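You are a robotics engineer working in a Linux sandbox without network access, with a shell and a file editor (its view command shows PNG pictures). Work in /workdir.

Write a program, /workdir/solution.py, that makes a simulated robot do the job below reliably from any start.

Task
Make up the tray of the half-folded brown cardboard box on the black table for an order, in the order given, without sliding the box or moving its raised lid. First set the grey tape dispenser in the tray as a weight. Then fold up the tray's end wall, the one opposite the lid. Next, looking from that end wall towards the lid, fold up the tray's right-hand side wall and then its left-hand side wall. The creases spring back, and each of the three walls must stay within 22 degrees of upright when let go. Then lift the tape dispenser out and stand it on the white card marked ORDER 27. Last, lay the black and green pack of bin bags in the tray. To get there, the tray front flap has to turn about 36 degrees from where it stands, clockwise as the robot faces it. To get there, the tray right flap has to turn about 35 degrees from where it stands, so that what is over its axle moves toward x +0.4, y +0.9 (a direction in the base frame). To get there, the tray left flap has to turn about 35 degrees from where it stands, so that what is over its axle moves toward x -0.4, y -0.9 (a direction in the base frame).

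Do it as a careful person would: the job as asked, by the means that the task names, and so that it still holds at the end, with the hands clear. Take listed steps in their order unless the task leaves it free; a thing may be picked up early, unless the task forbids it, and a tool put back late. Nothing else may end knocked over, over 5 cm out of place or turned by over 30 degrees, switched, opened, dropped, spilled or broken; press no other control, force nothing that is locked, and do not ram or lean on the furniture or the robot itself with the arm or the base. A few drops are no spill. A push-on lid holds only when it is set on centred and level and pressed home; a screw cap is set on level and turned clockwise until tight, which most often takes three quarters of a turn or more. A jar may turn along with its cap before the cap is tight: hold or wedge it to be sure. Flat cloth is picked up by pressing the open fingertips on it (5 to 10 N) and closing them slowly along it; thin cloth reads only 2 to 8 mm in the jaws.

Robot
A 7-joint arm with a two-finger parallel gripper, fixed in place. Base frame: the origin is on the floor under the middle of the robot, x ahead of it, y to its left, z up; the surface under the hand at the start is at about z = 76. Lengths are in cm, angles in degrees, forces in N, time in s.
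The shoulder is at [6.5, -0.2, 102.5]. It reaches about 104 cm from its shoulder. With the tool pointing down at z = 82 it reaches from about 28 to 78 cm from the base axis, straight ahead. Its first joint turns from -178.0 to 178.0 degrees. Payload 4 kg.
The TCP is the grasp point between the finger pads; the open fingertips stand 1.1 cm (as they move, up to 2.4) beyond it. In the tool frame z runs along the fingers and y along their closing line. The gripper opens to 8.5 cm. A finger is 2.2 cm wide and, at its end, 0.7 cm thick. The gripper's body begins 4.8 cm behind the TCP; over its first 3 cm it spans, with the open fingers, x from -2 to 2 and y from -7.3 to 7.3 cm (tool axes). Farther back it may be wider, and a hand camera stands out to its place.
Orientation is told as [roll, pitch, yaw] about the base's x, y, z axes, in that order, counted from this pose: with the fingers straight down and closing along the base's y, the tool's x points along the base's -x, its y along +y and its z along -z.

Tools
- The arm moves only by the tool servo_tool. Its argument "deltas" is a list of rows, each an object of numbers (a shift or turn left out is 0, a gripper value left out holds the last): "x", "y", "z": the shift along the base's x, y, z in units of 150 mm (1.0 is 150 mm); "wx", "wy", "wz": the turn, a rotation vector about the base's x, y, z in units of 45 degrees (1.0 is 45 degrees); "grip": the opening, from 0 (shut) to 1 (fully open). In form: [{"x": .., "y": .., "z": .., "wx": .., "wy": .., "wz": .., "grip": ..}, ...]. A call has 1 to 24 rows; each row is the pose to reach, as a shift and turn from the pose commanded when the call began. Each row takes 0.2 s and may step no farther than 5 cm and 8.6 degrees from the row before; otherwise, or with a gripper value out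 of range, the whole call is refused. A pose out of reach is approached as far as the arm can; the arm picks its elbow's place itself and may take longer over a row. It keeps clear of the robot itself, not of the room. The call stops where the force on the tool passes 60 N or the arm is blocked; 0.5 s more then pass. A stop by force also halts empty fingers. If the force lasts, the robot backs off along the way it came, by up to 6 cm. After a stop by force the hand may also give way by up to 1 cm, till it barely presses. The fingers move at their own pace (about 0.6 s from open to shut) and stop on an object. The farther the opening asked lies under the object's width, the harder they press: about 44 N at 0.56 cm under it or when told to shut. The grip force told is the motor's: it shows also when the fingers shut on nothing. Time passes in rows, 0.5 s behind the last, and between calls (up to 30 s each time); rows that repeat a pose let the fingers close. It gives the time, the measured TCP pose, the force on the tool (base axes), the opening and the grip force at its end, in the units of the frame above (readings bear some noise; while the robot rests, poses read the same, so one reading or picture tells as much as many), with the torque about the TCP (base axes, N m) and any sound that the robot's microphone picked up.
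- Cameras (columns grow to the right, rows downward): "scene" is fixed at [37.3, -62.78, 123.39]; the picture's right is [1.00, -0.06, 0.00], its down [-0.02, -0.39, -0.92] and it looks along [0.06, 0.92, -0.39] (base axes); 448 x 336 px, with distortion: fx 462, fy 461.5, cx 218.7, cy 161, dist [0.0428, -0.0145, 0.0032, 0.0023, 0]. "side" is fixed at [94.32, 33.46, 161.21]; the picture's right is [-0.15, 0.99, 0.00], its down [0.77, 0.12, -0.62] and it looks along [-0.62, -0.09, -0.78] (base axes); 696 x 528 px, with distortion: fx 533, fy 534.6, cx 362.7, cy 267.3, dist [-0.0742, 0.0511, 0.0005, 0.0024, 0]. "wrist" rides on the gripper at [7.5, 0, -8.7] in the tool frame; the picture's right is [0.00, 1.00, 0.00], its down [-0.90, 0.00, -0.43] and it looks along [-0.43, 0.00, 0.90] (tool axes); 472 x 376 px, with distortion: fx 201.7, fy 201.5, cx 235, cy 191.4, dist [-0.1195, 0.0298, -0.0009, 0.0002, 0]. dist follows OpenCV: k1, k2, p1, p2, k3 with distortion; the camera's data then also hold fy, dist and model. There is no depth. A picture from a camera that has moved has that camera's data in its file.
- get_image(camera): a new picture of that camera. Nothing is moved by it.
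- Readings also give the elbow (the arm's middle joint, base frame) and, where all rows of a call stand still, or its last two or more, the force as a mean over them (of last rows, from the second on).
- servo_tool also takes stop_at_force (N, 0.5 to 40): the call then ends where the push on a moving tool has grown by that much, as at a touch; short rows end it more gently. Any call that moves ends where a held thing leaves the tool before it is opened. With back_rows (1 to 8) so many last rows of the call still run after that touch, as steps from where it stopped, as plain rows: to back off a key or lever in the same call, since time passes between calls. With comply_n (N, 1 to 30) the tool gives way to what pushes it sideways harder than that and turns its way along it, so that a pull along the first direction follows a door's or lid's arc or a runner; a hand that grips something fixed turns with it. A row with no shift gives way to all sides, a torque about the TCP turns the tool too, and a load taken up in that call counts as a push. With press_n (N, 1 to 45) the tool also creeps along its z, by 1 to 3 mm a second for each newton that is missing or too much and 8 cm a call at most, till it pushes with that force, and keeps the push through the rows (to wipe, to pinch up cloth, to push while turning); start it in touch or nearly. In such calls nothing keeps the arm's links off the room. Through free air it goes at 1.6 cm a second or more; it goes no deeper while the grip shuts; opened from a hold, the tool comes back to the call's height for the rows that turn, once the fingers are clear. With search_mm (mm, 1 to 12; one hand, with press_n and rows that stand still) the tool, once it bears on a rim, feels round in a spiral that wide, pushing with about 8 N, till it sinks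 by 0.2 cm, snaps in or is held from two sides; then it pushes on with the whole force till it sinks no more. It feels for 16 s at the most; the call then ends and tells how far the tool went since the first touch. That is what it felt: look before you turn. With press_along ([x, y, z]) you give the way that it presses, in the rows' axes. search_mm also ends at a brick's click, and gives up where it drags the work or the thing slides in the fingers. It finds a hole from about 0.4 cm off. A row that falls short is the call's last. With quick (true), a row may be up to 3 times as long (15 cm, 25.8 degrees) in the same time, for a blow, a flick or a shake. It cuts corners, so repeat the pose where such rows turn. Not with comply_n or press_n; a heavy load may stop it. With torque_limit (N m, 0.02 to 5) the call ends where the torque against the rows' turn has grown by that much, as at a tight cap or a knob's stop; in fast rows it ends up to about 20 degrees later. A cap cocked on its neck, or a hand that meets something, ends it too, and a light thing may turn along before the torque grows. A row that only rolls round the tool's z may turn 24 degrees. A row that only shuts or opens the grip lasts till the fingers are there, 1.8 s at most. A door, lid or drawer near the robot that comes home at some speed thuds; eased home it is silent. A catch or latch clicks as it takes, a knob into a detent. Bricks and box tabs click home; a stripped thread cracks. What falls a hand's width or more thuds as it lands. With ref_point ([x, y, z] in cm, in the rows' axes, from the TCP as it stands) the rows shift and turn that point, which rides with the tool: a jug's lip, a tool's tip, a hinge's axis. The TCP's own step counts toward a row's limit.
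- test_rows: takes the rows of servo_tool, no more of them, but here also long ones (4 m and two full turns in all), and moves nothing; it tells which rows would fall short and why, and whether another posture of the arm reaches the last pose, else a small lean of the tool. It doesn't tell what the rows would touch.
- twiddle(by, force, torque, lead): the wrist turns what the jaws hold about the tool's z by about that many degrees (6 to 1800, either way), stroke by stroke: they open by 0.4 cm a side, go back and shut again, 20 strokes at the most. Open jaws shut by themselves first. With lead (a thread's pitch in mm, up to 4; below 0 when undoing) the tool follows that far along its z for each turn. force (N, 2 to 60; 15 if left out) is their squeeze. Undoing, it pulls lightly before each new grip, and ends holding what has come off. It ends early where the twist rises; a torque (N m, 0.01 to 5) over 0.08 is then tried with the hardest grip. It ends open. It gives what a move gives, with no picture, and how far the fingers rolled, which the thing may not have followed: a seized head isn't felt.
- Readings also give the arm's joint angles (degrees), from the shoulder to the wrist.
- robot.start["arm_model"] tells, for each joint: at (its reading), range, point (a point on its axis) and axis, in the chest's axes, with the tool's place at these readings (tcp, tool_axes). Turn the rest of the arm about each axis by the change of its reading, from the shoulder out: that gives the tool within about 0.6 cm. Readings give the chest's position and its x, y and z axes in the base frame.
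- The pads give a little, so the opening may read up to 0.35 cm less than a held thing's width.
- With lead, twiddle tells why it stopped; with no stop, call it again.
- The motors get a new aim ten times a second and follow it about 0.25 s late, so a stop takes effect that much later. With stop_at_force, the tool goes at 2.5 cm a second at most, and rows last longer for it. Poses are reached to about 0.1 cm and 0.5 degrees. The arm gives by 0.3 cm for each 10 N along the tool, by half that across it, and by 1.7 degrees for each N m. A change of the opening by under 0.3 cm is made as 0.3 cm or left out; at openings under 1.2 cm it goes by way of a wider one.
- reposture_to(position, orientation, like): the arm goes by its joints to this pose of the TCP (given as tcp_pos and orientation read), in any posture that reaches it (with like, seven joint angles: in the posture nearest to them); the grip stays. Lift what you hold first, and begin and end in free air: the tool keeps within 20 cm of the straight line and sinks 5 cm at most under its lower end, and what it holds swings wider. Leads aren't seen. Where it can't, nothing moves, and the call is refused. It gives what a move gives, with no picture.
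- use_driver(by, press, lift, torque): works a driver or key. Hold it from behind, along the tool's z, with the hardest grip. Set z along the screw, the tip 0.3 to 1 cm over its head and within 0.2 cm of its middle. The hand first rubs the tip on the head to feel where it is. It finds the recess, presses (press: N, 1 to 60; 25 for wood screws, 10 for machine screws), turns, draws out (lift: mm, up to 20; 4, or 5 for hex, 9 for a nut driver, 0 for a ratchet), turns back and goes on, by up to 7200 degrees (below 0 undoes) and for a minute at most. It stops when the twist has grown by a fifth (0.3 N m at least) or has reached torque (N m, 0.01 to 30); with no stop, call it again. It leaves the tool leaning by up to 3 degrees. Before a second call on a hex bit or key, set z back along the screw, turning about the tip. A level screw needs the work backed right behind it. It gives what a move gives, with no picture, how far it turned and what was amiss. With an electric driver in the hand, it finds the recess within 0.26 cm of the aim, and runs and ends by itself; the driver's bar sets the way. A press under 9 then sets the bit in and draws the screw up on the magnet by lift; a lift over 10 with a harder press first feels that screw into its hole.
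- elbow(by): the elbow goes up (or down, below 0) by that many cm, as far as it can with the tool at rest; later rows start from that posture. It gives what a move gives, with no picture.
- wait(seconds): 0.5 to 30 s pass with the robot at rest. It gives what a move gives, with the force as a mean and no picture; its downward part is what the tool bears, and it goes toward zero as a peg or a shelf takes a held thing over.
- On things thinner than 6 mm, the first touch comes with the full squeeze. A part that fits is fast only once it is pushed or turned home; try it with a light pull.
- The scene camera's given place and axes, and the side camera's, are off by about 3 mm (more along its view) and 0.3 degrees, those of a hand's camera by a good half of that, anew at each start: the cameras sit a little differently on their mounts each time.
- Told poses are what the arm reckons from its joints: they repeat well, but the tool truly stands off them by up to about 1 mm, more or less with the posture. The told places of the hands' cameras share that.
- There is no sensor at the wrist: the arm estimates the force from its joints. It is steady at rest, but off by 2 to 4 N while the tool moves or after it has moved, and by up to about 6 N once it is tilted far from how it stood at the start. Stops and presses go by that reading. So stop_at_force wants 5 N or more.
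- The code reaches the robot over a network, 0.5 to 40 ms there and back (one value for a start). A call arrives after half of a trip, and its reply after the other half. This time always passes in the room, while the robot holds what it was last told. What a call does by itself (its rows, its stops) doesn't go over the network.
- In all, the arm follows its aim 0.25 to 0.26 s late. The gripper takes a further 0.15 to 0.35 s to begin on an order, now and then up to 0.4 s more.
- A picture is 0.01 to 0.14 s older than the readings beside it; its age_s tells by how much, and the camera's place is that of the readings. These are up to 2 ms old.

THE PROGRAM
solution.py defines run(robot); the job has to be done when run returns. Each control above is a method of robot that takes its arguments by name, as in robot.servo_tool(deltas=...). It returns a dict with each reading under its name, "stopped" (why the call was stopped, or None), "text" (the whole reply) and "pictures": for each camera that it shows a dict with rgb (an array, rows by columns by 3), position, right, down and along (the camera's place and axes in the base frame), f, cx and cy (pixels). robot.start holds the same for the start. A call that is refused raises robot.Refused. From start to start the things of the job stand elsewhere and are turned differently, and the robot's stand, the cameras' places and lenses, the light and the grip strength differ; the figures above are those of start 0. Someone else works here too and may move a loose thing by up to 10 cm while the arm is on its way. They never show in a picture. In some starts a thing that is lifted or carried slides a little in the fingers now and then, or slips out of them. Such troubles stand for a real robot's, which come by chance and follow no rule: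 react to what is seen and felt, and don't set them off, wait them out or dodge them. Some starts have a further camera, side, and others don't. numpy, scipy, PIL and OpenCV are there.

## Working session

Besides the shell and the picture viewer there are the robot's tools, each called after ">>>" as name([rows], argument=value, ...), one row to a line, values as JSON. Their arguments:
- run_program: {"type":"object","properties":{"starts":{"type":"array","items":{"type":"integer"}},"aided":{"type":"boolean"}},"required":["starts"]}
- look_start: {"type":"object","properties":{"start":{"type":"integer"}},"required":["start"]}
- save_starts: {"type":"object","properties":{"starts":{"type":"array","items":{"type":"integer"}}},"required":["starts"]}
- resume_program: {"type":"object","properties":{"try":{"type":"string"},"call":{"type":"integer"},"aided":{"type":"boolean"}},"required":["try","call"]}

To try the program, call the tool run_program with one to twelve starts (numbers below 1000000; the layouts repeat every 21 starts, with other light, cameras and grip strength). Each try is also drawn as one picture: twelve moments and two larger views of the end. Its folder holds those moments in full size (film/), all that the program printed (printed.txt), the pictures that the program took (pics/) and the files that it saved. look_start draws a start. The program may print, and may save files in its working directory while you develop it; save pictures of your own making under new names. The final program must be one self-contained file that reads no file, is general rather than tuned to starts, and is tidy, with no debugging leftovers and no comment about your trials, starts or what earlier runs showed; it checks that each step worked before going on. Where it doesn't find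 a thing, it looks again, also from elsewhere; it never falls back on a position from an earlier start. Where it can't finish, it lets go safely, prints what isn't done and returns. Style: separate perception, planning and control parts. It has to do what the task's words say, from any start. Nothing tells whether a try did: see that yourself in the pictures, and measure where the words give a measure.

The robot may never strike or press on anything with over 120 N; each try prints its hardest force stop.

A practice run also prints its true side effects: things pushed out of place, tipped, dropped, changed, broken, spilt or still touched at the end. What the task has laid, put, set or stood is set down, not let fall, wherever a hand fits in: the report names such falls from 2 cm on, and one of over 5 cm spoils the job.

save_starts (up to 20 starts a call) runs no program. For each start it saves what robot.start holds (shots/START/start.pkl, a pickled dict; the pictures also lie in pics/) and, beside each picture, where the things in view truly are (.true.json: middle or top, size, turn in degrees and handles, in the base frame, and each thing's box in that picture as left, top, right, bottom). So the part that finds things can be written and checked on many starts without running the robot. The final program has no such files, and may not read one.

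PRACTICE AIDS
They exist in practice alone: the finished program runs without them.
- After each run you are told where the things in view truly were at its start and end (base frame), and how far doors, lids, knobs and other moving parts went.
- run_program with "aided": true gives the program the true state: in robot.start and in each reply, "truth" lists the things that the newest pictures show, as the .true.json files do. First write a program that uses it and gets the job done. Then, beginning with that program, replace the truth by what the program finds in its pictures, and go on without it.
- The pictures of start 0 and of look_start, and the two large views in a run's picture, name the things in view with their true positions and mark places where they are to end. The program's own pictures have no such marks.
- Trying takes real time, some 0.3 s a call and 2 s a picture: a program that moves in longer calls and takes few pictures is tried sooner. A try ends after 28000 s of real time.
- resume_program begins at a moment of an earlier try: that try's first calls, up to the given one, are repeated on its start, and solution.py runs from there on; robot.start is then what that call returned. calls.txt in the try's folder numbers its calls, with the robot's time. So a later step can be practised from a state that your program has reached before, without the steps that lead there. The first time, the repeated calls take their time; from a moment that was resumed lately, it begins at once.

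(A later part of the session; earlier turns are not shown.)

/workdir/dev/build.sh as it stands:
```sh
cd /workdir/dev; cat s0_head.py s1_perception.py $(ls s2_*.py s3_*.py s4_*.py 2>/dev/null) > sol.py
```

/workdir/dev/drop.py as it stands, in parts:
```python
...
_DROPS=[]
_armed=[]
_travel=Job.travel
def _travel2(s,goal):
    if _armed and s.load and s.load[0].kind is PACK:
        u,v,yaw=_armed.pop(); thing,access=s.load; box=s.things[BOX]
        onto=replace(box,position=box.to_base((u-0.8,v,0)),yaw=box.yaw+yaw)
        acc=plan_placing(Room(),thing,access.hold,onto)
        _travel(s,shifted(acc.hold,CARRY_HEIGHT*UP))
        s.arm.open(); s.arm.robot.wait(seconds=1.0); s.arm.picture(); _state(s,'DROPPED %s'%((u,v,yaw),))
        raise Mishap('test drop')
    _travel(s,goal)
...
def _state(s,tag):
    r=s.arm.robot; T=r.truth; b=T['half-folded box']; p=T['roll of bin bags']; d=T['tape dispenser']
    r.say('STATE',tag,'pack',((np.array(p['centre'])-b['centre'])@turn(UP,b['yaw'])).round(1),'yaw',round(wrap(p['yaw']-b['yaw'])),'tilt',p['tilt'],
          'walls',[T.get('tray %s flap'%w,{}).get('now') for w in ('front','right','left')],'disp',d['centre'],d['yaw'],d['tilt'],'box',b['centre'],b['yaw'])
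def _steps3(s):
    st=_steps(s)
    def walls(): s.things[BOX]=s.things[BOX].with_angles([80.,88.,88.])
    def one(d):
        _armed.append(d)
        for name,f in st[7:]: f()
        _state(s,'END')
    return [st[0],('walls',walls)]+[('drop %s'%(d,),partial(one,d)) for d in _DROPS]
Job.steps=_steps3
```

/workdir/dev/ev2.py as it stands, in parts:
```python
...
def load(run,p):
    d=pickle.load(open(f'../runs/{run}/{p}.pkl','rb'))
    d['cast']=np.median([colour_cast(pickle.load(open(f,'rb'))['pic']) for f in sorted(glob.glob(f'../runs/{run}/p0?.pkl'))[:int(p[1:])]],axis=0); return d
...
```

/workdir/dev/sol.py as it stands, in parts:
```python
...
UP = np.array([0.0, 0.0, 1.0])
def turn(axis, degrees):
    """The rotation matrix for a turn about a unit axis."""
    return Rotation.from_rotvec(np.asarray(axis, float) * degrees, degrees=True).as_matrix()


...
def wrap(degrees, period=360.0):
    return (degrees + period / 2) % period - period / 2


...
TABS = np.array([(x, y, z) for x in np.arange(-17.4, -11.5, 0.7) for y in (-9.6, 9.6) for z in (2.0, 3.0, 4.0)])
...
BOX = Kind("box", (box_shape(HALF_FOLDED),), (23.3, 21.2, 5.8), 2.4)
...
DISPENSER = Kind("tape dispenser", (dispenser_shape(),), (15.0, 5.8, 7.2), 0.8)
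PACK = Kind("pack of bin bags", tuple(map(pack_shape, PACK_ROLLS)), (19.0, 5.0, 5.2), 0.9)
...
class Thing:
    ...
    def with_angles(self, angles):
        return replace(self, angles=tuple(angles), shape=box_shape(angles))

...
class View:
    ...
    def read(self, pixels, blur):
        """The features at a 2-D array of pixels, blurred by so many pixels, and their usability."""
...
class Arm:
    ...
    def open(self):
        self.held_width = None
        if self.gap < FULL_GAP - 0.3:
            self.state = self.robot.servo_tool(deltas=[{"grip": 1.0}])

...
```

```bash
cd /workdir; grep -E 'STATE|WALL|MOVED|stop|INHAND' runs/044_start168/log.txt | cut -c1-220 | head -70
```

```text
[251.7 #19] INHAND roll o [-0.4 -5.4 -9.5] tilt 107 gap 3.92 at [26.3 58.6 78.5]
[251.7 #19] stop stopped in row 7: the held thing left the tool; the commanded pose is  [22.68, 62.59, 88.04] F [-0.6, -0.2, 0.4]
[253.9 #20] MOVED roll o [26.3 58.6 78.5] -> [24.7 60.1 78.5] 47.0 58 tcp [22.69, 62.59, 88.08]
[283.5 #36] INHAND roll o [ 0.2 -0.1 -0.5] tilt 55 gap 5.28 at [24.6 60.2 87.4]
[288.5 #38] INHAND roll o [ 0.9 -4.9 -9.5] tilt 116 gap 8.47 at [33.8 31.4 78.7]
[290.0 #40] STATE DROPPED (-10.9, 7.8, -33) pack [-13.3   2.6   2.6] yaw -17 tilt 117 walls [0.0, 87.8, 88.2] disp [20.6, 41.9, 79.8] 46.0 0 box [44.6, 23.4, 76.1] -25.0
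[323.1 #56] INHAND roll o [ 3.4  0.1 -0.8] tilt 115 gap 5.31 at [33.6 31.1 87.5]
[330.4 #59] stop stopped in row 20: the force on the tool changed by as much as was ask [42.22, 24.3, 79.44] F [-1.1, -0.2, -0.5]
[331.4 #60] stop stopped in row 2: the force on the tool changed by as much as was aske [42.27, 24.32, 79.43] F [-0.6, -0.1, -1.1]
[367.9 #81] MOVED roll o [45.4 22.9 78.7] -> [45.6 23.3 79.2] -25.0 32 tcp [45.57, 23.26, 80.15]
[371.5 #84] MOVED roll o [45.6 23.3 79.2] -> [45.9 23.8 78.8] -25.0 2 tcp [45.77, 23.61, 79.77]
[379.2 #89] WALL (0,) [45.0, 87.5, 87.5] [16.8, 87.2, 87.6]
[395.2 #93] MOVED half-f [44.6 23.3 76.1] -> [45.2 23.2 76.1] -24.0 0 tcp [25.82, 26.06, 78.69]
[395.2 #93] MOVED roll o [45.9 23.8 78.8] -> [46.4 23.6 78.8] -25.0 2 tcp [25.82, 26.06, 78.69]
[396.2 #94] MOVED half-f [45.2 23.2 76.1] -> [45.4 23.1 76.1] -24.0 0 tcp [26.6, 25.79, 80.07]
[397.3 #95] MOVED half-f [45.4 23.1 76.1] -> [45.8 23.  76.1] -24.0 0 tcp [28.21, 24.97, 81.5]
[397.3 #95] MOVED roll o [46.4 23.6 78.8] -> [47.1 23.4 78.8] -24.0 2 tcp [28.21, 24.97, 81.5]
[421.7 #108] WALL (0, 0) [45.0, 88.0, 87.0] [32.5, 87.1, 87.4]
[460.6 #127] WALL (0, 0) [84.5, 88.0, 86.5] [81.0, 86.9, 87.3]
[460.6 #127] STATE END pack [1.  1.  2.7] yaw 0 tilt 2 walls [81.0, 86.9, 87.3] disp [20.6, 41.9, 79.8] 46.0 0 box [45.8, 22.9, 76.1] -24.0
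[480.0 #138] INHAND roll o [ 0.2 -0.  -0.4] tilt 1 gap 4.96 at [47.2 23.4 87.8]
[483.1 #140] INHAND roll o [-1.8 -7.2 -9.6] tilt 150 gap 8.53 at [28.6 37.  78.6]
[484.7 #142] STATE DROPPED (-14.5, 10.4, -44) pack [-21.4   5.9   2.5] yaw -70 tilt 150 walls [80.8, 86.9, 87.2] disp [20.6, 41.9, 79.8] 46.0 0 box [45.8, 22.9, 76.1] -24.0
[520.5 #158] INHAND roll o [ 0.3 -0.  -0.5] tilt 151 gap 4.93 at [30.3 38.5 87.5]
[528.6 #161] stop stopped in row 20: the force on the tool changed by as much as was ask [46.29, 22.87, 79.21] F [-0.9, 0.5, -1.7]
[529.6 #162] stop stopped in row 2: the force on the tool changed by as much as was aske [46.31, 22.86, 79.21] F [-0.6, -0.7, -1.0]
[550.1 #175] MOVED roll o [46.5 22.7 78.8] -> [47.2 24.  78.7] -23.0 73 tcp [46.52, 22.92, 79.95]
[552.0 #176] MOVED roll o [47.2 24.  78.7] -> [47.5 24.7 78.7] -23.0 56 tcp [48.07, 26.79, 88.99]
[569.3 #186] MOVED roll o [47.5 24.7 78.7] -> [47.8 25.4 78.8] -23.0 2 tcp [47.47, 24.89, 80.0]
[575.4 #191] WALL (0,) [84.0, 88.0, 86.0] [80.3, 86.6, 86.9]
[575.4 #191] STATE END pack [0.9 3.2 2.7] yaw 1 tilt 2 walls [80.3, 86.6, 86.9] disp [20.6, 41.9, 79.8] 46.0 0 box [45.8, 22.9, 76.1] -24.0
[597.0 #202] INHAND roll o [-0.1  0.2 -0.7] tilt 1 gap 4.99 at [48.  25.7 87.8]
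[602.1 #204] INHAND roll o [-0.7  0.8 -9.8] tilt 3 gap 8.53 at [46.8 32.5 78.8]
[603.7 #206] STATE DROPPED (-3, 8, 70) pack [-3.2  9.3  2.7] yaw -115 tilt 2 walls [80.2, 86.5, 0.0] disp [20.6, 41.9, 79.8] 46.0 0 box [45.8, 22.9, 76.1] -24.0
[629.3 #217] stop stopped in row 8: the force on the tool changed by as much as was aske [44.53, 30.61, 80.7] F [-0.5, -0.7, 4.4]
[630.6 #218] MOVED half-f [45.8 23.  76.1] -> [44.5 24.  76.1] -23.0 0 tcp [44.37, 30.93, 78.93]
[630.6 #218] MOVED roll o [46.7 32.7 78.8] -> [45.6 33.3 78.8] -136.0 2 tcp [44.37, 30.93, 78.93]
[634.2 #220] MOVED roll o [45.6 33.3 78.8] -> [46.4 32.9 78.8] -140.0 2 tcp [44.19, 30.99, 78.96]
[636.1 #221] INHAND roll o [-2.9  0.  -0.2] tilt 3 gap 4.96 at [46.7 32.7 87.7]
[644.3 #224] stop stopped in row 21: the force on the tool changed by as much as was ask [43.41, 24.01, 78.97] F [-0.4, -1.2, -1.2]
[645.4 #225] stop stopped in row 2: the force on the tool changed by as much as was aske [43.44, 24.03, 78.98] F [0.1, -1.8, -2.3]
[658.5 #233] WALL (0,) [85.5, 88.0, 20.0] [102.6, 86.4, 16.9]
[661.8 #236] WALL (0, 2) [93.5, 89.0, 20.0] [102.6, 86.4, 16.9]
[664.9 #239] WALL (0, 2) [91.5, 88.0, 20.0] [102.6, 86.4, 16.9]
[667.9 #242] WALL (0, 2) [95.0, 89.0, 20.0] [102.6, 86.4, 16.9]
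[670.9 #245] WALL (0, 2) [94.5, 89.0, 20.0] [102.6, 86.4, 16.9]
[674.0 #248] WALL (0, 2) [95.0, 88.5, 20.0] [102.6, 86.4, 16.9]
[677.2 #251] WALL (0, 2) [95.0, 88.5, 20.0] [102.6, 86.4, 16.9]
[680.2 #254] WALL (0, 2) [95.5, 88.5, 20.0] [102.6, 86.4, 16.9]
[683.4 #257] WALL (0, 2) [96.0, 89.0, 45.0] [102.6, 86.4, 16.9]
```

```bash
cd /workdir
python3 - <<'E'
p='dev/drop.py'; s=open(p).read()
s=s.replace("_armed=[]","_armed=[]\n_MODE='pack'\n_K=lambda: PACK if _MODE=='pack' else DISPENSER")
s=s.replace("s.load[0].kind is PACK:","s.load[0].kind is _K():").replace("(u-0.8,v,0)","(u-0.8*(_K() is PACK),v,0)")
s=s.replace("'disp',d['centre'],d['yaw'],","'disp',((np.array(d['centre'])-b['centre'])@turn(UP,b['yaw'])).round(1),round(wrap(d['yaw']-b['yaw'])),")
s=s.replace("""        _armed.append(d)
        for name,f in st[7:]: f()
""","""        if _MODE=='out' and d is not _DROPS[0]: st[1][1]()
        _armed.append(d)
        for name,f in {'pack':st[7:],'out':st[6:7],'in':st[1:2]}[_MODE]: f()
""")
s=s.replace("def walls(): s.things[BOX]=s.things[BOX].with_angles([80.,88.,88.])","def walls():\n        if _MODE!='in': s.things[BOX]=s.things[BOX].with_angles([80.,88.,88.])")
s=s.replace("for d in _DROPS]","for d in _DROPS]+(st[2:6] if _MODE=='in' else [])")
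open(p,'w').write(s)
E
cat > dev/mkd.sh <<'E'
cd /workdir/dev; ./build.sh; cat sol.py dbg.py drop.py > ../solution.py; sed -i "s/^_DROPS=\[\]/_DROPS=$1/; s/^_MODE='pack'/_MODE='${2:-pack}'/" ../solution.py
E
bash dev/mkd.sh "[(-25,15,49),(-28,17,53),(-22,13,42),(-8,7,20)]"
```

```text
(no output)
```

>>> resume_program(try="040_start168", call=90, aided=true)

```text
start 168: the program ran to its end; ended at 845 s after 332 calls; force stops 0; side effects: none; picture: runs/045_start168/film.png
truly, at the start (base frame, cm): tape dispenser middle [64.3, -0.7, 79.6], turned 45.0 degrees; half-folded box middle [44.5, 23.3, 76.1], turned -25.0 degrees; tray front flap middle [32.5, 29.0, 78.4], turned to 54.0 degrees (shut 90.0, open 0.0); tray right flap middle [38.9, 12.5, 78.4], turned to 55.0 degrees (shut 90.0, open 0.0); tray left flap middle [49.3, 34.6, 78.4], turned to 55.0 degrees (shut 90.0, open 0.0); order card middle [20.5, 41.7, 76.1], turned 45.0 degrees; roll of bin bags middle [22.7, 62.2, 78.6], turned 45.0 degrees; lid right corner tab middle [55.9, 6.0, 100.7], turned to 85.4 degrees (shut 85.0, open 0.0); lid right flap middle [54.6, 5.1, 88.5], turned to 73.0 degrees (shut 73.0, open 0.0); lid front flap middle [61.2, 15.6, 100.0], turned to 74.0 degrees (shut 74.0, open 0.0); lid right back tab middle [52.6, 5.5, 77.6], turned to 87.7 degrees (shut 88.0, open 0.0); lid top flap middle [62.3, 15.1, 87.4], turned to 82.0 degrees (shut 82.0, open 0.0); cardboard scrap middle [77.1, -16.1, 76.1], turned -45.0 degrees; cardboard disc middle [80.3, -11.1, 76.1], turned -45.0 degrees; lid back flap middle [57.9, 17.1, 76.1], turned to -0.0 degrees (shut 98.0, open 0.0); cardboard disc middle [80.8, -9.2, 76.1], turned -45.0 degrees
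truly, at the end (base frame, cm): tape dispenser middle [20.5, 40.4, 79.8], turned 37.0 degrees; half-folded box middle [45.8, 22.9, 76.1], turned -24.0 degrees; tray front flap middle [34.8, 27.9, 78.9], turned to 81.6 degrees (shut 90.0, open 0.0); tray right flap middle [40.9, 13.3, 78.9], turned to 86.4 degrees (shut 90.0, open 0.0); tray left flap middle [49.8, 33.1, 78.9], turned to 84.4 degrees (shut 90.0, open 0.0); order card middle [20.4, 40.4, 76.1], turned 37.0 degrees; roll of bin bags middle [46.3, 23.0, 78.8], turned -24.0 degrees; lid front flap middle [62.5, 15.4, 100.0], turned to 74.0 degrees (shut 74.0, open 0.0); lid right corner tab middle [57.3, 5.8, 100.7], turned to 85.4 degrees (shut 85.0, open 0.0); lid left corner tab middle [66.3, 25.7, 100.7], turned to 85.4 degrees (shut 85.0, open 0.0); lid right flap middle [56.1, 4.9, 88.5], turned to 73.0 degrees (shut 73.0, open 0.0); lid top flap middle [63.6, 14.9, 87.4], turned to 82.0 degrees (shut 82.0, open 0.0); lid left flap middle [66.1, 27.3, 88.5], turned to 73.0 degrees (shut 73.0, open 0.0); tray right corner tab middle [32.0, 18.6, 79.7], turned to 117.7 degrees (shut 90.0, open 0.0); tray left corner tab middle [39.9, 36.1, 79.7], turned to 116.0 degrees (shut 90.0, open 0.0); lid right back tab middle [54.1, 5.3, 77.6], turned to 87.7 degrees (shut 88.0, open 0.0)
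truly, parts that move: tray front flap turns from 90 (shut) to 0 (open) degrees: 54 at the start, 0.1 to 99.1 on the way, 81.6 at the end; tray right flap turns from 90 (shut) to 0 (open) degrees: 55 at the start, 55 to 87.8 on the way, 86.4 at the end; tray left flap turns from 90 (shut) to 0 (open) degrees: 55 at the start, 55 to 88.2 on the way, 84.4 at the end; lid right corner tab turns from 85 (shut) to 0 (open) degrees: 85.4 at the start, 85.4 to 85.4 on the way, 85.4 at the end; lid right flap turns from 73 (shut) to 0 (open) degrees: 73 at the start, 73 to 73 on the way, 73 at the end; lid front flap turns from 74 (shut) to 0 (open) degrees: 74 at the start, 74 to 74 on the way, 74 at the end; lid right back tab turns from 88 (shut) to 0 (open) degrees: 87.7 at the start, 87.7 to 87.7 on the way, 87.7 at the end; lid top flap turns from 82 (shut) to 0 (open) degrees: 82 at the start, 82 to 82 on the way, 82 at the end
Trying again: test drop.
Trying again: test drop.
Trying again: the thing slipped out of the fingers.
Trying again: test drop.
Trying again: the hand met something.
Trying again: the hand met something.
Trying again: the pack of bin bags is not where it was.
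Trying again: test drop.
Done.
```

```bash
cd /workdir; grep -E 'STATE|WALL|MOVED|INHAND' runs/045_start168/log.txt | cut -c1-200 | head -70
```

```text
[255.3 #19] INHAND roll o [-0.4 -0.  -0.5] tilt 1 gap 4.99 at [22.6 62.3 87.5]
[258.0 #21] INHAND roll o [ 1.2  5.6 -9.7] tilt 108 gap 8.53 at [27.  54.  78.5]
[259.6 #22] INHAND roll o [ 0.4  3.8 -9.7] tilt 62 gap 8.53 at [27.  52.  78.5]
[259.6 #23] STATE DROPPED (-25, 15, 49) pack [-28.1  18.6   2.4] yaw 24 tilt 62 walls [79.3, 87.8, 88.2] disp [-29.6   6.7   3.7] 70 0 box [44.6, 23.3, 76.1] -25.0
[290.7 #39] INHAND roll o [-3.2  0.1 -0.8] tilt 62 gap 5.31 at [27.  55.1 87.1]
[328.8 #62] WALL (0,) [83.0, 88.0, 88.0] [79.6, 87.5, 87.9]
[328.8 #62] STATE END pack [0.5 0.1 2.7] yaw 1 tilt 2 walls [79.6, 87.5, 87.9] disp [-29.6   6.6   3.7] 70 0 box [44.6, 23.4, 76.1] -25.0
[348.9 #73] INHAND roll o [ 0.   0.  -0.4] tilt 2 gap 4.96 at [45.2 23.4 87.8]
[354.3 #76] INHAND roll o [ 1.6 11.4 -9.8] tilt 95 gap 8.53 at [22.2 62.4 78.5]
[355.9 #77] INHAND roll o [ 1.9 12.5 -9.8] tilt 72 gap 8.53 at [21.9 63.4 78.5]
[355.9 #78] STATE DROPPED (-28, 17, 53) pack [-37.5  26.7   2.4] yaw 43 tilt 70 walls [79.7, 87.4, 87.8] disp [-29.6   6.6   3.7] 70 0 box [44.6, 23.4, 76.1] -25.0
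[358.2 #79] MOVED roll o [21.9 63.5 78.5] -> [21.7 64.1 78.5] 18.0 56 tcp [25.99, 51.51, 90.19]
[387.5 #94] INHAND roll o [-0.1 -1.9 -8. ] tilt 90 gap 2.73 at [22.2 62.3 78.5]
[389.0 #95] MOVED roll o [22.2 62.3 78.5] -> [21.7 63.9 78.5] 18.0 52 tcp [21.66, 64.17, 86.5]
[418.0 #109] INHAND roll o [-0.  -0.1 -0.5] tilt 56 gap 5.31 at [21.7 63.7 87.5]
[422.6 #111] INHAND roll o [-0.  -0.1 -0.8] tilt 51 gap 5.25 at [45.  23.3 87.3]
[429.1 #114] INHAND roll o [-0.  -0.1 -0.7] tilt 47 gap 5.13 at [44.9 23.2 78.8]
[447.0 #124] MOVED roll o [44.9 23.2 78.8] -> [44.8 22.7 79. ] -25.0 31 tcp [44.58, 22.85, 80.3]
[457.0 #132] WALL (0,) [83.5, 88.0, 87.0] [79.9, 87.2, 87.6]
[457.0 #132] STATE END pack [ 0.4 -0.2  2.7] yaw -1 tilt 2 walls [79.9, 87.2, 87.6] disp [-29.6   6.6   3.7] 70 0 box [44.6, 23.4, 76.1] -25.0
[476.5 #143] INHAND roll o [-0.1 -0.  -0.3] tilt 1 gap 4.96 at [44.8 23.  87.9]
[479.8 #145] INHAND roll o [ 1.   0.2 -6.3] tilt 34 gap 8.53 at [30.6 45.7 81.9]
[481.4 #147] STATE DROPPED (-22, 13, 42) pack [-22.1  14.3   5.8] yaw 42 tilt 34 walls [80.0, 87.2, 87.5] disp [-29.6   6.6   3.7] 70 0 box [44.6, 23.4, 76.1] -25.0
[585.5 #193] MOVED roll o [30.6 45.7 81.9] -> [32.7 48.7 80.2] 13.0 45 tcp [28.77, 45.95, 79.28]
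[588.7 #195] MOVED order  [20.5 41.8 76.1] -> [20.5 40.5 76.1] 38.0 0 tcp [29.03, 45.91, 79.32]
[588.7 #195] MOVED tape d [20.6 41.9 79.8] -> [20.6 40.6 79.8] 38.0 0 tcp [29.03, 45.91, 79.32]
[588.7 #195] MOVED roll o [32.7 48.7 80.2] -> [33.6 47.1 80. ] 13.0 48 tcp [29.03, 45.91, 79.32]
[590.4 #196] INHAND roll o [ 4.6  0.1 -0.4] tilt 48 gap 4.93 at [33.1 47.  87.4]
[601.0 #200] INHAND roll o [4.9 0.1 1. ] tilt 42 gap 4.93 at [49.4 21.2 79.3]
[603.8 #202] MOVED roll o [49.4 21.2 79.3] -> [49.4 21.7 78.7] -25.0 56 tcp [45.02, 23.14, 78.19]
[632.2 #219] INHAND roll o [-0.2  0.  -0.3] tilt 54 gap 5.28 at [49.4 22.  87.7]
[658.4 #234] MOVED roll o [44.9 23.4 78.7] -> [45.1 23.8 79.1] -24.0 9 tcp [45.1, 23.31, 80.01]
[660.7 #236] MOVED roll o [45.1 23.8 79.1] -> [45.  23.2 78.8] -24.0 2 tcp [45.2, 23.27, 79.88]
[667.4 #241] WALL (0,) [84.0, 88.0, 86.5] [80.4, 86.8, 87.1]
[667.4 #241] STATE END pack [0.3 0.  2.7] yaw 1 tilt 2 walls [80.4, 86.8, 87.1] disp [-29.2   5.3   3.7] 62 0 box [44.7, 23.3, 76.1] -25.0
[687.1 #252] INHAND roll o [ 0.   0.  -0.4] tilt 2 gap 4.99 at [45.  23.3 87.8]
[689.5 #254] INHAND roll o [-0.7 -1.8 -9.5] tilt 59 gap 8.53 at [39.2 31.8 78.7]
[691.0 #255] INHAND roll o [-0.8 -1.6 -9.5] tilt 56 gap 8.53 at [39.2 32.  78.7]
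[691.0 #256] STATE DROPPED (-8, 7, 20) pack [-8.7  5.6  2.6] yaw 18 tilt 56 walls [0.2, 86.7, 83.8] disp [-29.2   5.3   3.7] 62 0 box [44.7, 23.3, 76.1] -25.0
[722.5 #270] INHAND roll o [-0.   0.2 -0.6] tilt 55 gap 4.93 at [39.3 31.9 88.1]
[759.4 #292] WALL (0,) [45.0, 86.0, 85.0] [17.0, 86.5, 84.1]
[772.6 #296] MOVED half-f [44.6 23.3 76.1] -> [45.3 23.2 76.1] -25.0 0 tcp [25.91, 26.38, 78.65]
[772.6 #296] MOVED roll o [45.  23.2 78.7] -> [45.9 23.3 78.8] -25.0 2 tcp [25.91, 26.38, 78.65]
[774.7 #298] MOVED half-f [45.3 23.2 76.1] -> [45.8 22.9 76.1] -24.0 0 tcp [28.24, 25.06, 81.53]
[799.4 #311] WALL (0, 0) [45.0, 86.0, 85.0] [33.3, 86.5, 84.2]
[839.1 #330] WALL (0, 0) [85.0, 86.0, 85.5] [81.6, 86.4, 84.4]
[839.1 #330] STATE END pack [0.4 0.3 2.7] yaw 0 tilt 2 walls [81.6, 86.4, 84.4] disp [-30.2   5.7   3.7] 61 0 box [45.8, 22.9, 76.1] -24.0
```

```bash
cd /workdir; bash dev/mkd.sh "[(-24,5,55),(-19,4,45),(-14,3,33),(-9,2,20)]" out
```

```text
(no output)
```

>>> resume_program(try="040_start168", call=64, aided=true)

```text
start 168: the program ran to its end; ended at 725 s after 316 calls; force stops 0; side effects: tape was dropped, not set down; picture: runs/046_start168/film.png
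truly, at the start (base frame, cm): tape dispenser middle [64.3, -0.7, 79.6], turned 45.0 degrees; half-folded box middle [44.5, 23.3, 76.1], turned -25.0 degrees; tray front flap middle [32.5, 29.0, 78.4], turned to 54.0 degrees (shut 90.0, open 0.0); tray right flap middle [38.9, 12.5, 78.4], turned to 55.0 degrees (shut 90.0, open 0.0); tray left flap middle [49.3, 34.6, 78.4], turned to 55.0 degrees (shut 90.0, open 0.0); order card middle [20.5, 41.7, 76.1], turned 45.0 degrees; roll of bin bags middle [22.7, 62.2, 78.6], turned 45.0 degrees; lid right corner tab middle [55.9, 6.0, 100.7], turned to 85.4 degrees (shut 85.0, open 0.0); lid right flap middle [54.6, 5.1, 88.5], turned to 73.0 degrees (shut 73.0, open 0.0); lid front flap middle [61.2, 15.6, 100.0], turned to 74.0 degrees (shut 74.0, open 0.0); lid right back tab middle [52.6, 5.5, 77.6], turned to 87.7 degrees (shut 88.0, open 0.0); lid top flap middle [62.3, 15.1, 87.4], turned to 82.0 degrees (shut 82.0, open 0.0); cardboard scrap middle [77.1, -16.1, 76.1], turned -45.0 degrees; cardboard disc middle [80.3, -11.1, 76.1], turned -45.0 degrees; lid back flap middle [57.9, 17.1, 76.1], turned to -0.0 degrees (shut 98.0, open 0.0); cardboard disc middle [80.8, -9.2, 76.1], turned -45.0 degrees
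truly, at the end (base frame, cm): tape dispenser middle [37.1, 27.5, 80.8], turned -17.0 degrees; half-folded box middle [45.5, 22.7, 76.1], turned -25.0 degrees; tray front flap middle [37.4, 26.5, 76.8], turned to 164.8 degrees (shut 90.0, open 0.0); tray right flap middle [40.5, 13.2, 78.9], turned to 86.5 degrees (shut 90.0, open 0.0); tray left flap middle [49.6, 32.7, 78.9], turned to 86.6 degrees (shut 90.0, open 0.0); order card middle [20.1, 41.2, 76.1], turned 40.0 degrees; roll of bin bags middle [22.7, 62.2, 78.6], turned 45.0 degrees; lid right corner tab middle [56.8, 5.4, 100.7], turned to 85.4 degrees (shut 85.0, open 0.0); lid front flap middle [62.1, 14.9, 100.0], turned to 74.0 degrees (shut 74.0, open 0.0); lid left corner tab middle [66.0, 25.1, 100.7], turned to 85.4 degrees (shut 85.0, open 0.0); lid right flap middle [55.5, 4.5, 88.5], turned to 73.0 degrees (shut 73.0, open 0.0); lid top flap middle [63.2, 14.4, 87.4], turned to 82.0 degrees (shut 82.0, open 0.0); lid left flap middle [65.9, 26.7, 88.5], turned to 73.0 degrees (shut 73.0, open 0.0); tray right corner tab middle [34.3, 18.3, 76.7], turned to 170.0 degrees (shut 90.0, open 0.0); tray left corner tab middle [41.7, 34.1, 76.7], turned to 170.0 degrees (shut 90.0, open 0.0); lid right back tab middle [53.6, 4.9, 77.6], turned to 87.7 degrees (shut 88.0, open 0.0)
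truly, parts that move: tray front flap turns from 90 (shut) to 0 (open) degrees: 54 at the start, 53.9 to 165.1 on the way, 164.8 at the end; tray right flap turns from 90 (shut) to 0 (open) degrees: 55 at the start, 54.9 to 105.6 on the way, 86.5 at the end; tray left flap turns from 90 (shut) to 0 (open) degrees: 55 at the start, 54.9 to 105.9 on the way, 86.6 at the end; lid right corner tab turns from 85 (shut) to 0 (open) degrees: 85.4 at the start, 85.4 to 85.4 on the way, 85.4 at the end; lid right flap turns from 73 (shut) to 0 (open) degrees: 73 at the start, 73 to 73 on the way, 73 at the end; lid front flap turns from 74 (shut) to 0 (open) degrees: 74 at the start, 74 to 74 on the way, 74 at the end; lid right back tab turns from 88 (shut) to 0 (open) degrees: 87.7 at the start, 87.7 to 87.7 on the way, 87.7 at the end; lid top flap turns from 82 (shut) to 0 (open) degrees: 82 at the start, 82 to 82 on the way, 82 at the end
Trying again: test drop.
Trying again: test drop.
Trying again: the tape dispenser is not where it was.
Trying again: test drop.
Trying again: the tape dispenser is not where it was.
Trying again: test drop.
Trying again: the hand met something.
Trying again: the tape dispenser is not where it was.
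Trying again: the hand met something.
Trying again: the hand met something.
Trying again: the hand met something.
Trying again: the hand met something.
Trying again: the tape dispenser is not where it was.
Stopped, because the tape dispenser could not be put in its place.
Not done: drop (-9, 2, 20).
```

```bash
cd /workdir; grep -E 'STATE|WALL|MOVED|INHAND' runs/046_start168/log.txt | cut -c1-200 | head -70
```

```text
[198.3 #19] INHAND tape d [0.5 0.  0.6] tilt 0 gap 5.8 at [44.1 23.6 88.8]
[201.9 #21] MOVED order  [20.5 41.7 76.1] -> [20.3 42.2 76.3] 40.0 2 tcp [24.84, 37.48, 88.14]
[201.9 #21] INHAND tape d [ 0.6  0.1 -8.4] tilt 2 gap 8.53 at [24.4 37.1 79.7]
[203.4 #23] STATE DROPPED (-24, 5, 55) pack [-36.2  26.    2.5] yaw 70 tilt 2 walls [79.3, 87.8, 88.2] disp [-24.    4.    3.6] 53 2 box [44.5, 23.3, 76.1] -25.0
[223.6 #37] MOVED order  [20.3 42.2 76.3] -> [20.2 41.4 76.1] 40.0 0 tcp [21.91, 33.89, 87.94]
[223.6 #37] INHAND tape d [0.3 0.1 0.7] tilt 1 gap 5.83 at [21.7 33.7 88.6]
[241.7 #48] WALL (0,) [77.0, 88.0, 83.0] [79.3, 87.8, 88.2]
[241.7 #48] STATE END pack [-36.2  26.    2.5] yaw 70 tilt 2 walls [79.3, 87.8, 88.2] disp [-30.1   6.8   3.7] 65 0 box [44.5, 23.3, 76.1] -25.0
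[260.7 #59] INHAND tape d [-0.1 -0.   0.7] tilt 0 gap 5.8 at [20.1 42.  88.7]
[297.0 #79] INHAND tape d [-0.2  0.   0.6] tilt 0 gap 5.83 at [44.3 23.4 88.8]
[300.1 #81] MOVED half-f [44.6 23.3 76.1] -> [44.9 23.3 76.1] -26.0 0 tcp [28.86, 34.79, 88.23]
[300.1 #81] INHAND tape d [ 1.1  0.  -8.6] tilt 0 gap 8.53 at [29.9 35.2 79.6]
[301.6 #83] STATE DROPPED (-19, 4, 45) pack [-37.   25.2   2.5] yaw 71 tilt 2 walls [87.7, 87.5, 87.9] disp [-18.7   4.1   3.5] 54 0 box [44.9, 23.3, 76.1] -26.0
[355.9 #111] INHAND tape d [0.1 0.1 0.1] tilt 2 gap 5.8 at [26.7 38.2 88.1]
[371.9 #122] WALL (0,) [86.0, 89.5, 85.0] [84.2, 87.5, 87.8]
[371.9 #122] STATE END pack [-37.   25.2   2.5] yaw 71 tilt 2 walls [84.2, 87.5, 87.8] disp [-30.1   5.4   3.7] 65 0 box [44.9, 23.3, 76.1] -26.0
[390.9 #133] INHAND tape d [0.1 0.  0.8] tilt 0 gap 5.8 at [20.2 41.5 88.8]
[393.3 #134] INHAND tape d [ 0.1 -0.  -0.5] tilt 0 gap 5.8 at [44.7 23.2 87.7]
[427.7 #153] INHAND tape d [ 0.2 -0.   0.5] tilt 0 gap 5.83 at [44.8 23.4 88.7]
[430.4 #155] INHAND tape d [ 0.6 -0.1 -6.2] tilt 20 gap 8.53 at [33.9 32.1 82. ]
[432.0 #157] STATE DROPPED (-14, 3, 33) pack [-37.1  25.1   2.5] yaw 71 tilt 2 walls [132.7, 87.2, 87.6] disp [-13.8   3.    5.9] 35 20 box [45.0, 23.4, 76.1] -26.0
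[478.7 #182] MOVED tape d [33.9 32.1 82. ] -> [33.7 32.7 82. ] 10.0 19 tcp [30.81, 32.1, 78.98]
[480.6 #183] INHAND tape d [3.  0.1 2.8] tilt 18 gap 5.83 at [32.3 32.7 90.8]
[488.0 #186] INHAND tape d [ 3.8 -0.   2.3] tilt 6 gap 5.8 at [20.5 41.6 80.8]
[491.1 #188] MOVED tape d [20.5 41.7 80.8] -> [20.8 41.9 79.8] 39.0 0 tcp [17.45, 39.37, 78.44]
[499.1 #194] WALL (0,) [96.0, 90.0, 84.5] [116.1, 87.1, 87.3]
[499.1 #194] STATE END pack [-37.1  25.1   2.5] yaw 71 tilt 2 walls [116.1, 87.1, 87.3] disp [-29.9   6.    3.7] 65 0 box [45.0, 23.4, 76.1] -26.0
[517.2 #205] INHAND tape d [-0.   0.   0.8] tilt 1 gap 5.8 at [20.7 41.9 88.8]
[554.2 #225] INHAND tape d [-1.  -0.   0.6] tilt 0 gap 5.8 at [44.7 23.5 88.8]
[556.6 #227] MOVED half-f [44.9 23.3 76.1] -> [45.5 22.7 76.1] -25.0 0 tcp [37.62, 29.0, 88.25]
[556.6 #227] INHAND tape d [-1.9 -1.2 -5.7] tilt 27 gap 8.53 at [35.6 28.  82.6]
[558.1 #229] STATE DROPPED (-9, 2, 20) pack [-37.4  26.2   2.5] yaw 70 tilt 2 walls [132.9, 86.9, 86.9] disp [-11.2   0.6   6.5] 9 27 box [45.5, 22.7, 76.1] -25.0
[673.4 #293] MOVED tape d [35.6 28.  82.6] -> [35.9 27.9 82.2] -17.0 23 tcp [39.64, 27.1, 89.01]
[676.3 #294] MOVED tape d [35.9 27.9 82.2] -> [37.2 27.5 80.8] -17.0 9 tcp [17.8, 42.2, 101.86]
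```

```bash
cd /workdir
grep -B1 WALL runs/046_start168/log.txt runs/044_start168/log.txt | grep box | cut -c1-80 | head; grep -E 'p[0-9]+ ' runs/046_start168/log.txt | tail -32 | head -14; grep -E 'stop' runs/046_start168/log.txt | tail -12 | cut -c1-30,90-160
```

```text
runs/046_start168/log.txt-[241.7 #48] p16 box 0.42 err 0.1 -0.2 -0 h 20 0.8s
runs/046_start168/log.txt-[371.9 #122] p41 box 0.47 err -0.2 -0.1 0 h 21 1.0s
runs/046_start168/log.txt-[499.1 #194] p65 box 0.47 err -0.4 -0.2 0 h 22 0.7s
runs/044_start168/log.txt-[379.2 #89] p25 box 0.45 err -0.3 0.1 0 h 22 0.8s
runs/044_start168/log.txt-[421.7 #108] p26 box 0.46 err -0.4 0.0 0 h 22 0.7s
runs/044_start168/log.txt-[460.6 #127] p27 box 0.45 err -0.4 0.1 0 h 22 0.7s
runs/044_start168/log.txt-[575.4 #191] p43 box 0.47 err -0.4 0.1 1 h 22 0.7s
runs/044_start168/log.txt-[658.5 #233] p56 box 0.33 err 1.0 -0.7 0 h 20 0.9s
runs/044_start168/log.txt-[661.8 #236] p57 box 0.41 err 0.3 -0.5 0 h 20 0.7s
runs/044_start168/log.txt-[664.9 #239] p58 box 0.38 err 0.3 -0.5 0 h 21 0.6s
[549.6 #223] p75 tape disp 0.64 err 0.2 0.1 -0 h 3 0.7s
[561.7 #232] p77 order car 0.85 err -0.0 0.1 -1 h 26 0.2s
[564.6 #234] p78 tape disp 0.73 err -0.1 0.2 0 h 26 1.0s
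[567.4 #236] p79 tape disp 0.74 err -0.2 0.3 1 h 26 1.0s
[570.3 #238] p80 tape disp 0.71 err -1.2 0.3 -177 h 17 1.1s
[576.0 #240] p81 tape disp 0.68 err -1.3 0.3 180 h 9 1.2s
[587.5 #246] p82 order car 0.84 err 0.0 0.2 1 h 26 0.2s
[589.3 #248] p83 tape disp 0.76 err -0.4 0.3 1 h 26 0.8s
[592.2 #250] p84 tape disp 0.78 err -0.3 0.1 -2 h 17 0.9s
[597.5 #252] p85 tape disp 0.56 err -7.8 -0.6 -167 h 9 1.1s
[603.2 #255] p86 order car 0.85 err 0.0 0.2 1 h 26 0.2s
[604.9 #257] p87 tape disp 0.57 err -1.6 4.1 50 h 26 0.9s
[606.8 #259] p88 tape disp 0.75 err -0.3 -0.2 -3 h 26 1.1s
[608.9 #261] p89 tape disp 0.75 err -0.3 0.3 2 h 26 1.0s
[525.1 #208] stop stopped in r[44.61, 23.31, 78.98] F [-0.8, 0.3, -3.8]
[526.1 #209] stop stopped in r[44.62, 23.33, 78.97] F [-0.8, -0.3, -3.6]
[580.9 #242] stop stopped in r[39.8, 27.04, 82.3] F [0.6, -0.7, 2.1]
[582.0 #243] stop stopped in r[39.88, 27.04, 82.28] F [1.0, 0.1, 2.2]
[622.3 #267] stop stopped in r[39.23, 26.69, 82.42] F [0.4, -0.4, 1.6]
[623.3 #268] stop stopped in r[39.21, 26.67, 82.4] F [-1.6, -1.3, 1.4]
[644.5 #279] stop stopped in r[40.43, 27.06, 81.99] F [0.1, -1.6, 1.9]
[645.6 #280] stop stopped in r[40.43, 27.1, 81.96] F [-0.7, -1.4, 2.0]
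[669.0 #291] stop stopped in r[39.73, 27.14, 82.18] F [-1.0, -0.5, 0.8]
[670.1 #292] stop stopped in r[39.75, 27.14, 82.15] F [-0.5, -0.6, 1.2]
[694.7 #303] stop stopped in r[39.59, 27.05, 79.92] F [-0.8, 0.3, 2.9]
[695.9 #304] stop stopped in r[39.62, 27.03, 79.92] F [0.8, -0.5, 2.3]
```

```bash
cd /workdir; python3 - <<'E'
from PIL import Image
import pickle
L=[('046','p41'),('046','p65'),('044','p56'),('044','p58'),('046','p78'),('046','p80'),('046','p81'),('046','p66')]
ims=[Image.fromarray(pickle.load(open(f'/workdir/runs/{r}_start168/{n}.pkl','rb'))['pic']['rgb']) for r,n in L]
W,H=ims[0].size
s=Image.new('RGB',(W*4,H*2))
for i,im in enumerate(ims): s.paste(im,(i%4*W,i//4*H))
s.save('/workdir/view/a.png')
E
cat dev/ev3.py | head -40
```

```text
from ev2 import *
rng=np.random.default_rng(0)
B={}
for tag,unk in [('01_survey',None),('*_tray0',None),('*_tray1',0),('*_tray2',1),('*_tray3',2),('*_end',None),('*_dis2_hover',None),('*_bag_held',None)]:
    out=f'{tag[2:]:10s}'; o2=' '*10
    for n in [1,4,5,13,17]:
        d=pickle.load(open(sorted(glob.glob(f'../runs/006_start{n}/{tag}.pkl'))[0],'rb')); T=d['truth']; t=true(T,'box'); v=view(d).without(true(T,'dis'),true(T,'bag'))
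        g=replace(t,position=t.position+[*rng.uniform(-1,1,2),0],yaw=t.yaw+rng.uniform(-3,3))
        t0=time.time(); b=fit_box(v,g,None if unk is None else WALLS[unk]); dt=time.time()-t0
        if 'tray0' in tag: B[n]=b
        f=lambda b:' '.join('  -' if a is None else f'{a-c:3.0f}' for a,c in zip([wall_angle(v,b,w) for w in WALLS],t.angles))
        e=t.to_own(b.position); out+=f' |{b.score:.2f} {e[0]:4.1f} {e[1]:4.1f} {e[2]:4.1f} {b.yaw-t.yaw:4.1f} '+f(b)
        if n in B: o2+=' |%.2f'%box_edges(v,B[n].with_angles(t.angles),None if unk is None else WALLS[unk]).scores(B[n].position[None],B[n].yaw,1.5)[0]+' '*21+f(B[n])
    print(out,round(dt,2)); print(o2)
```

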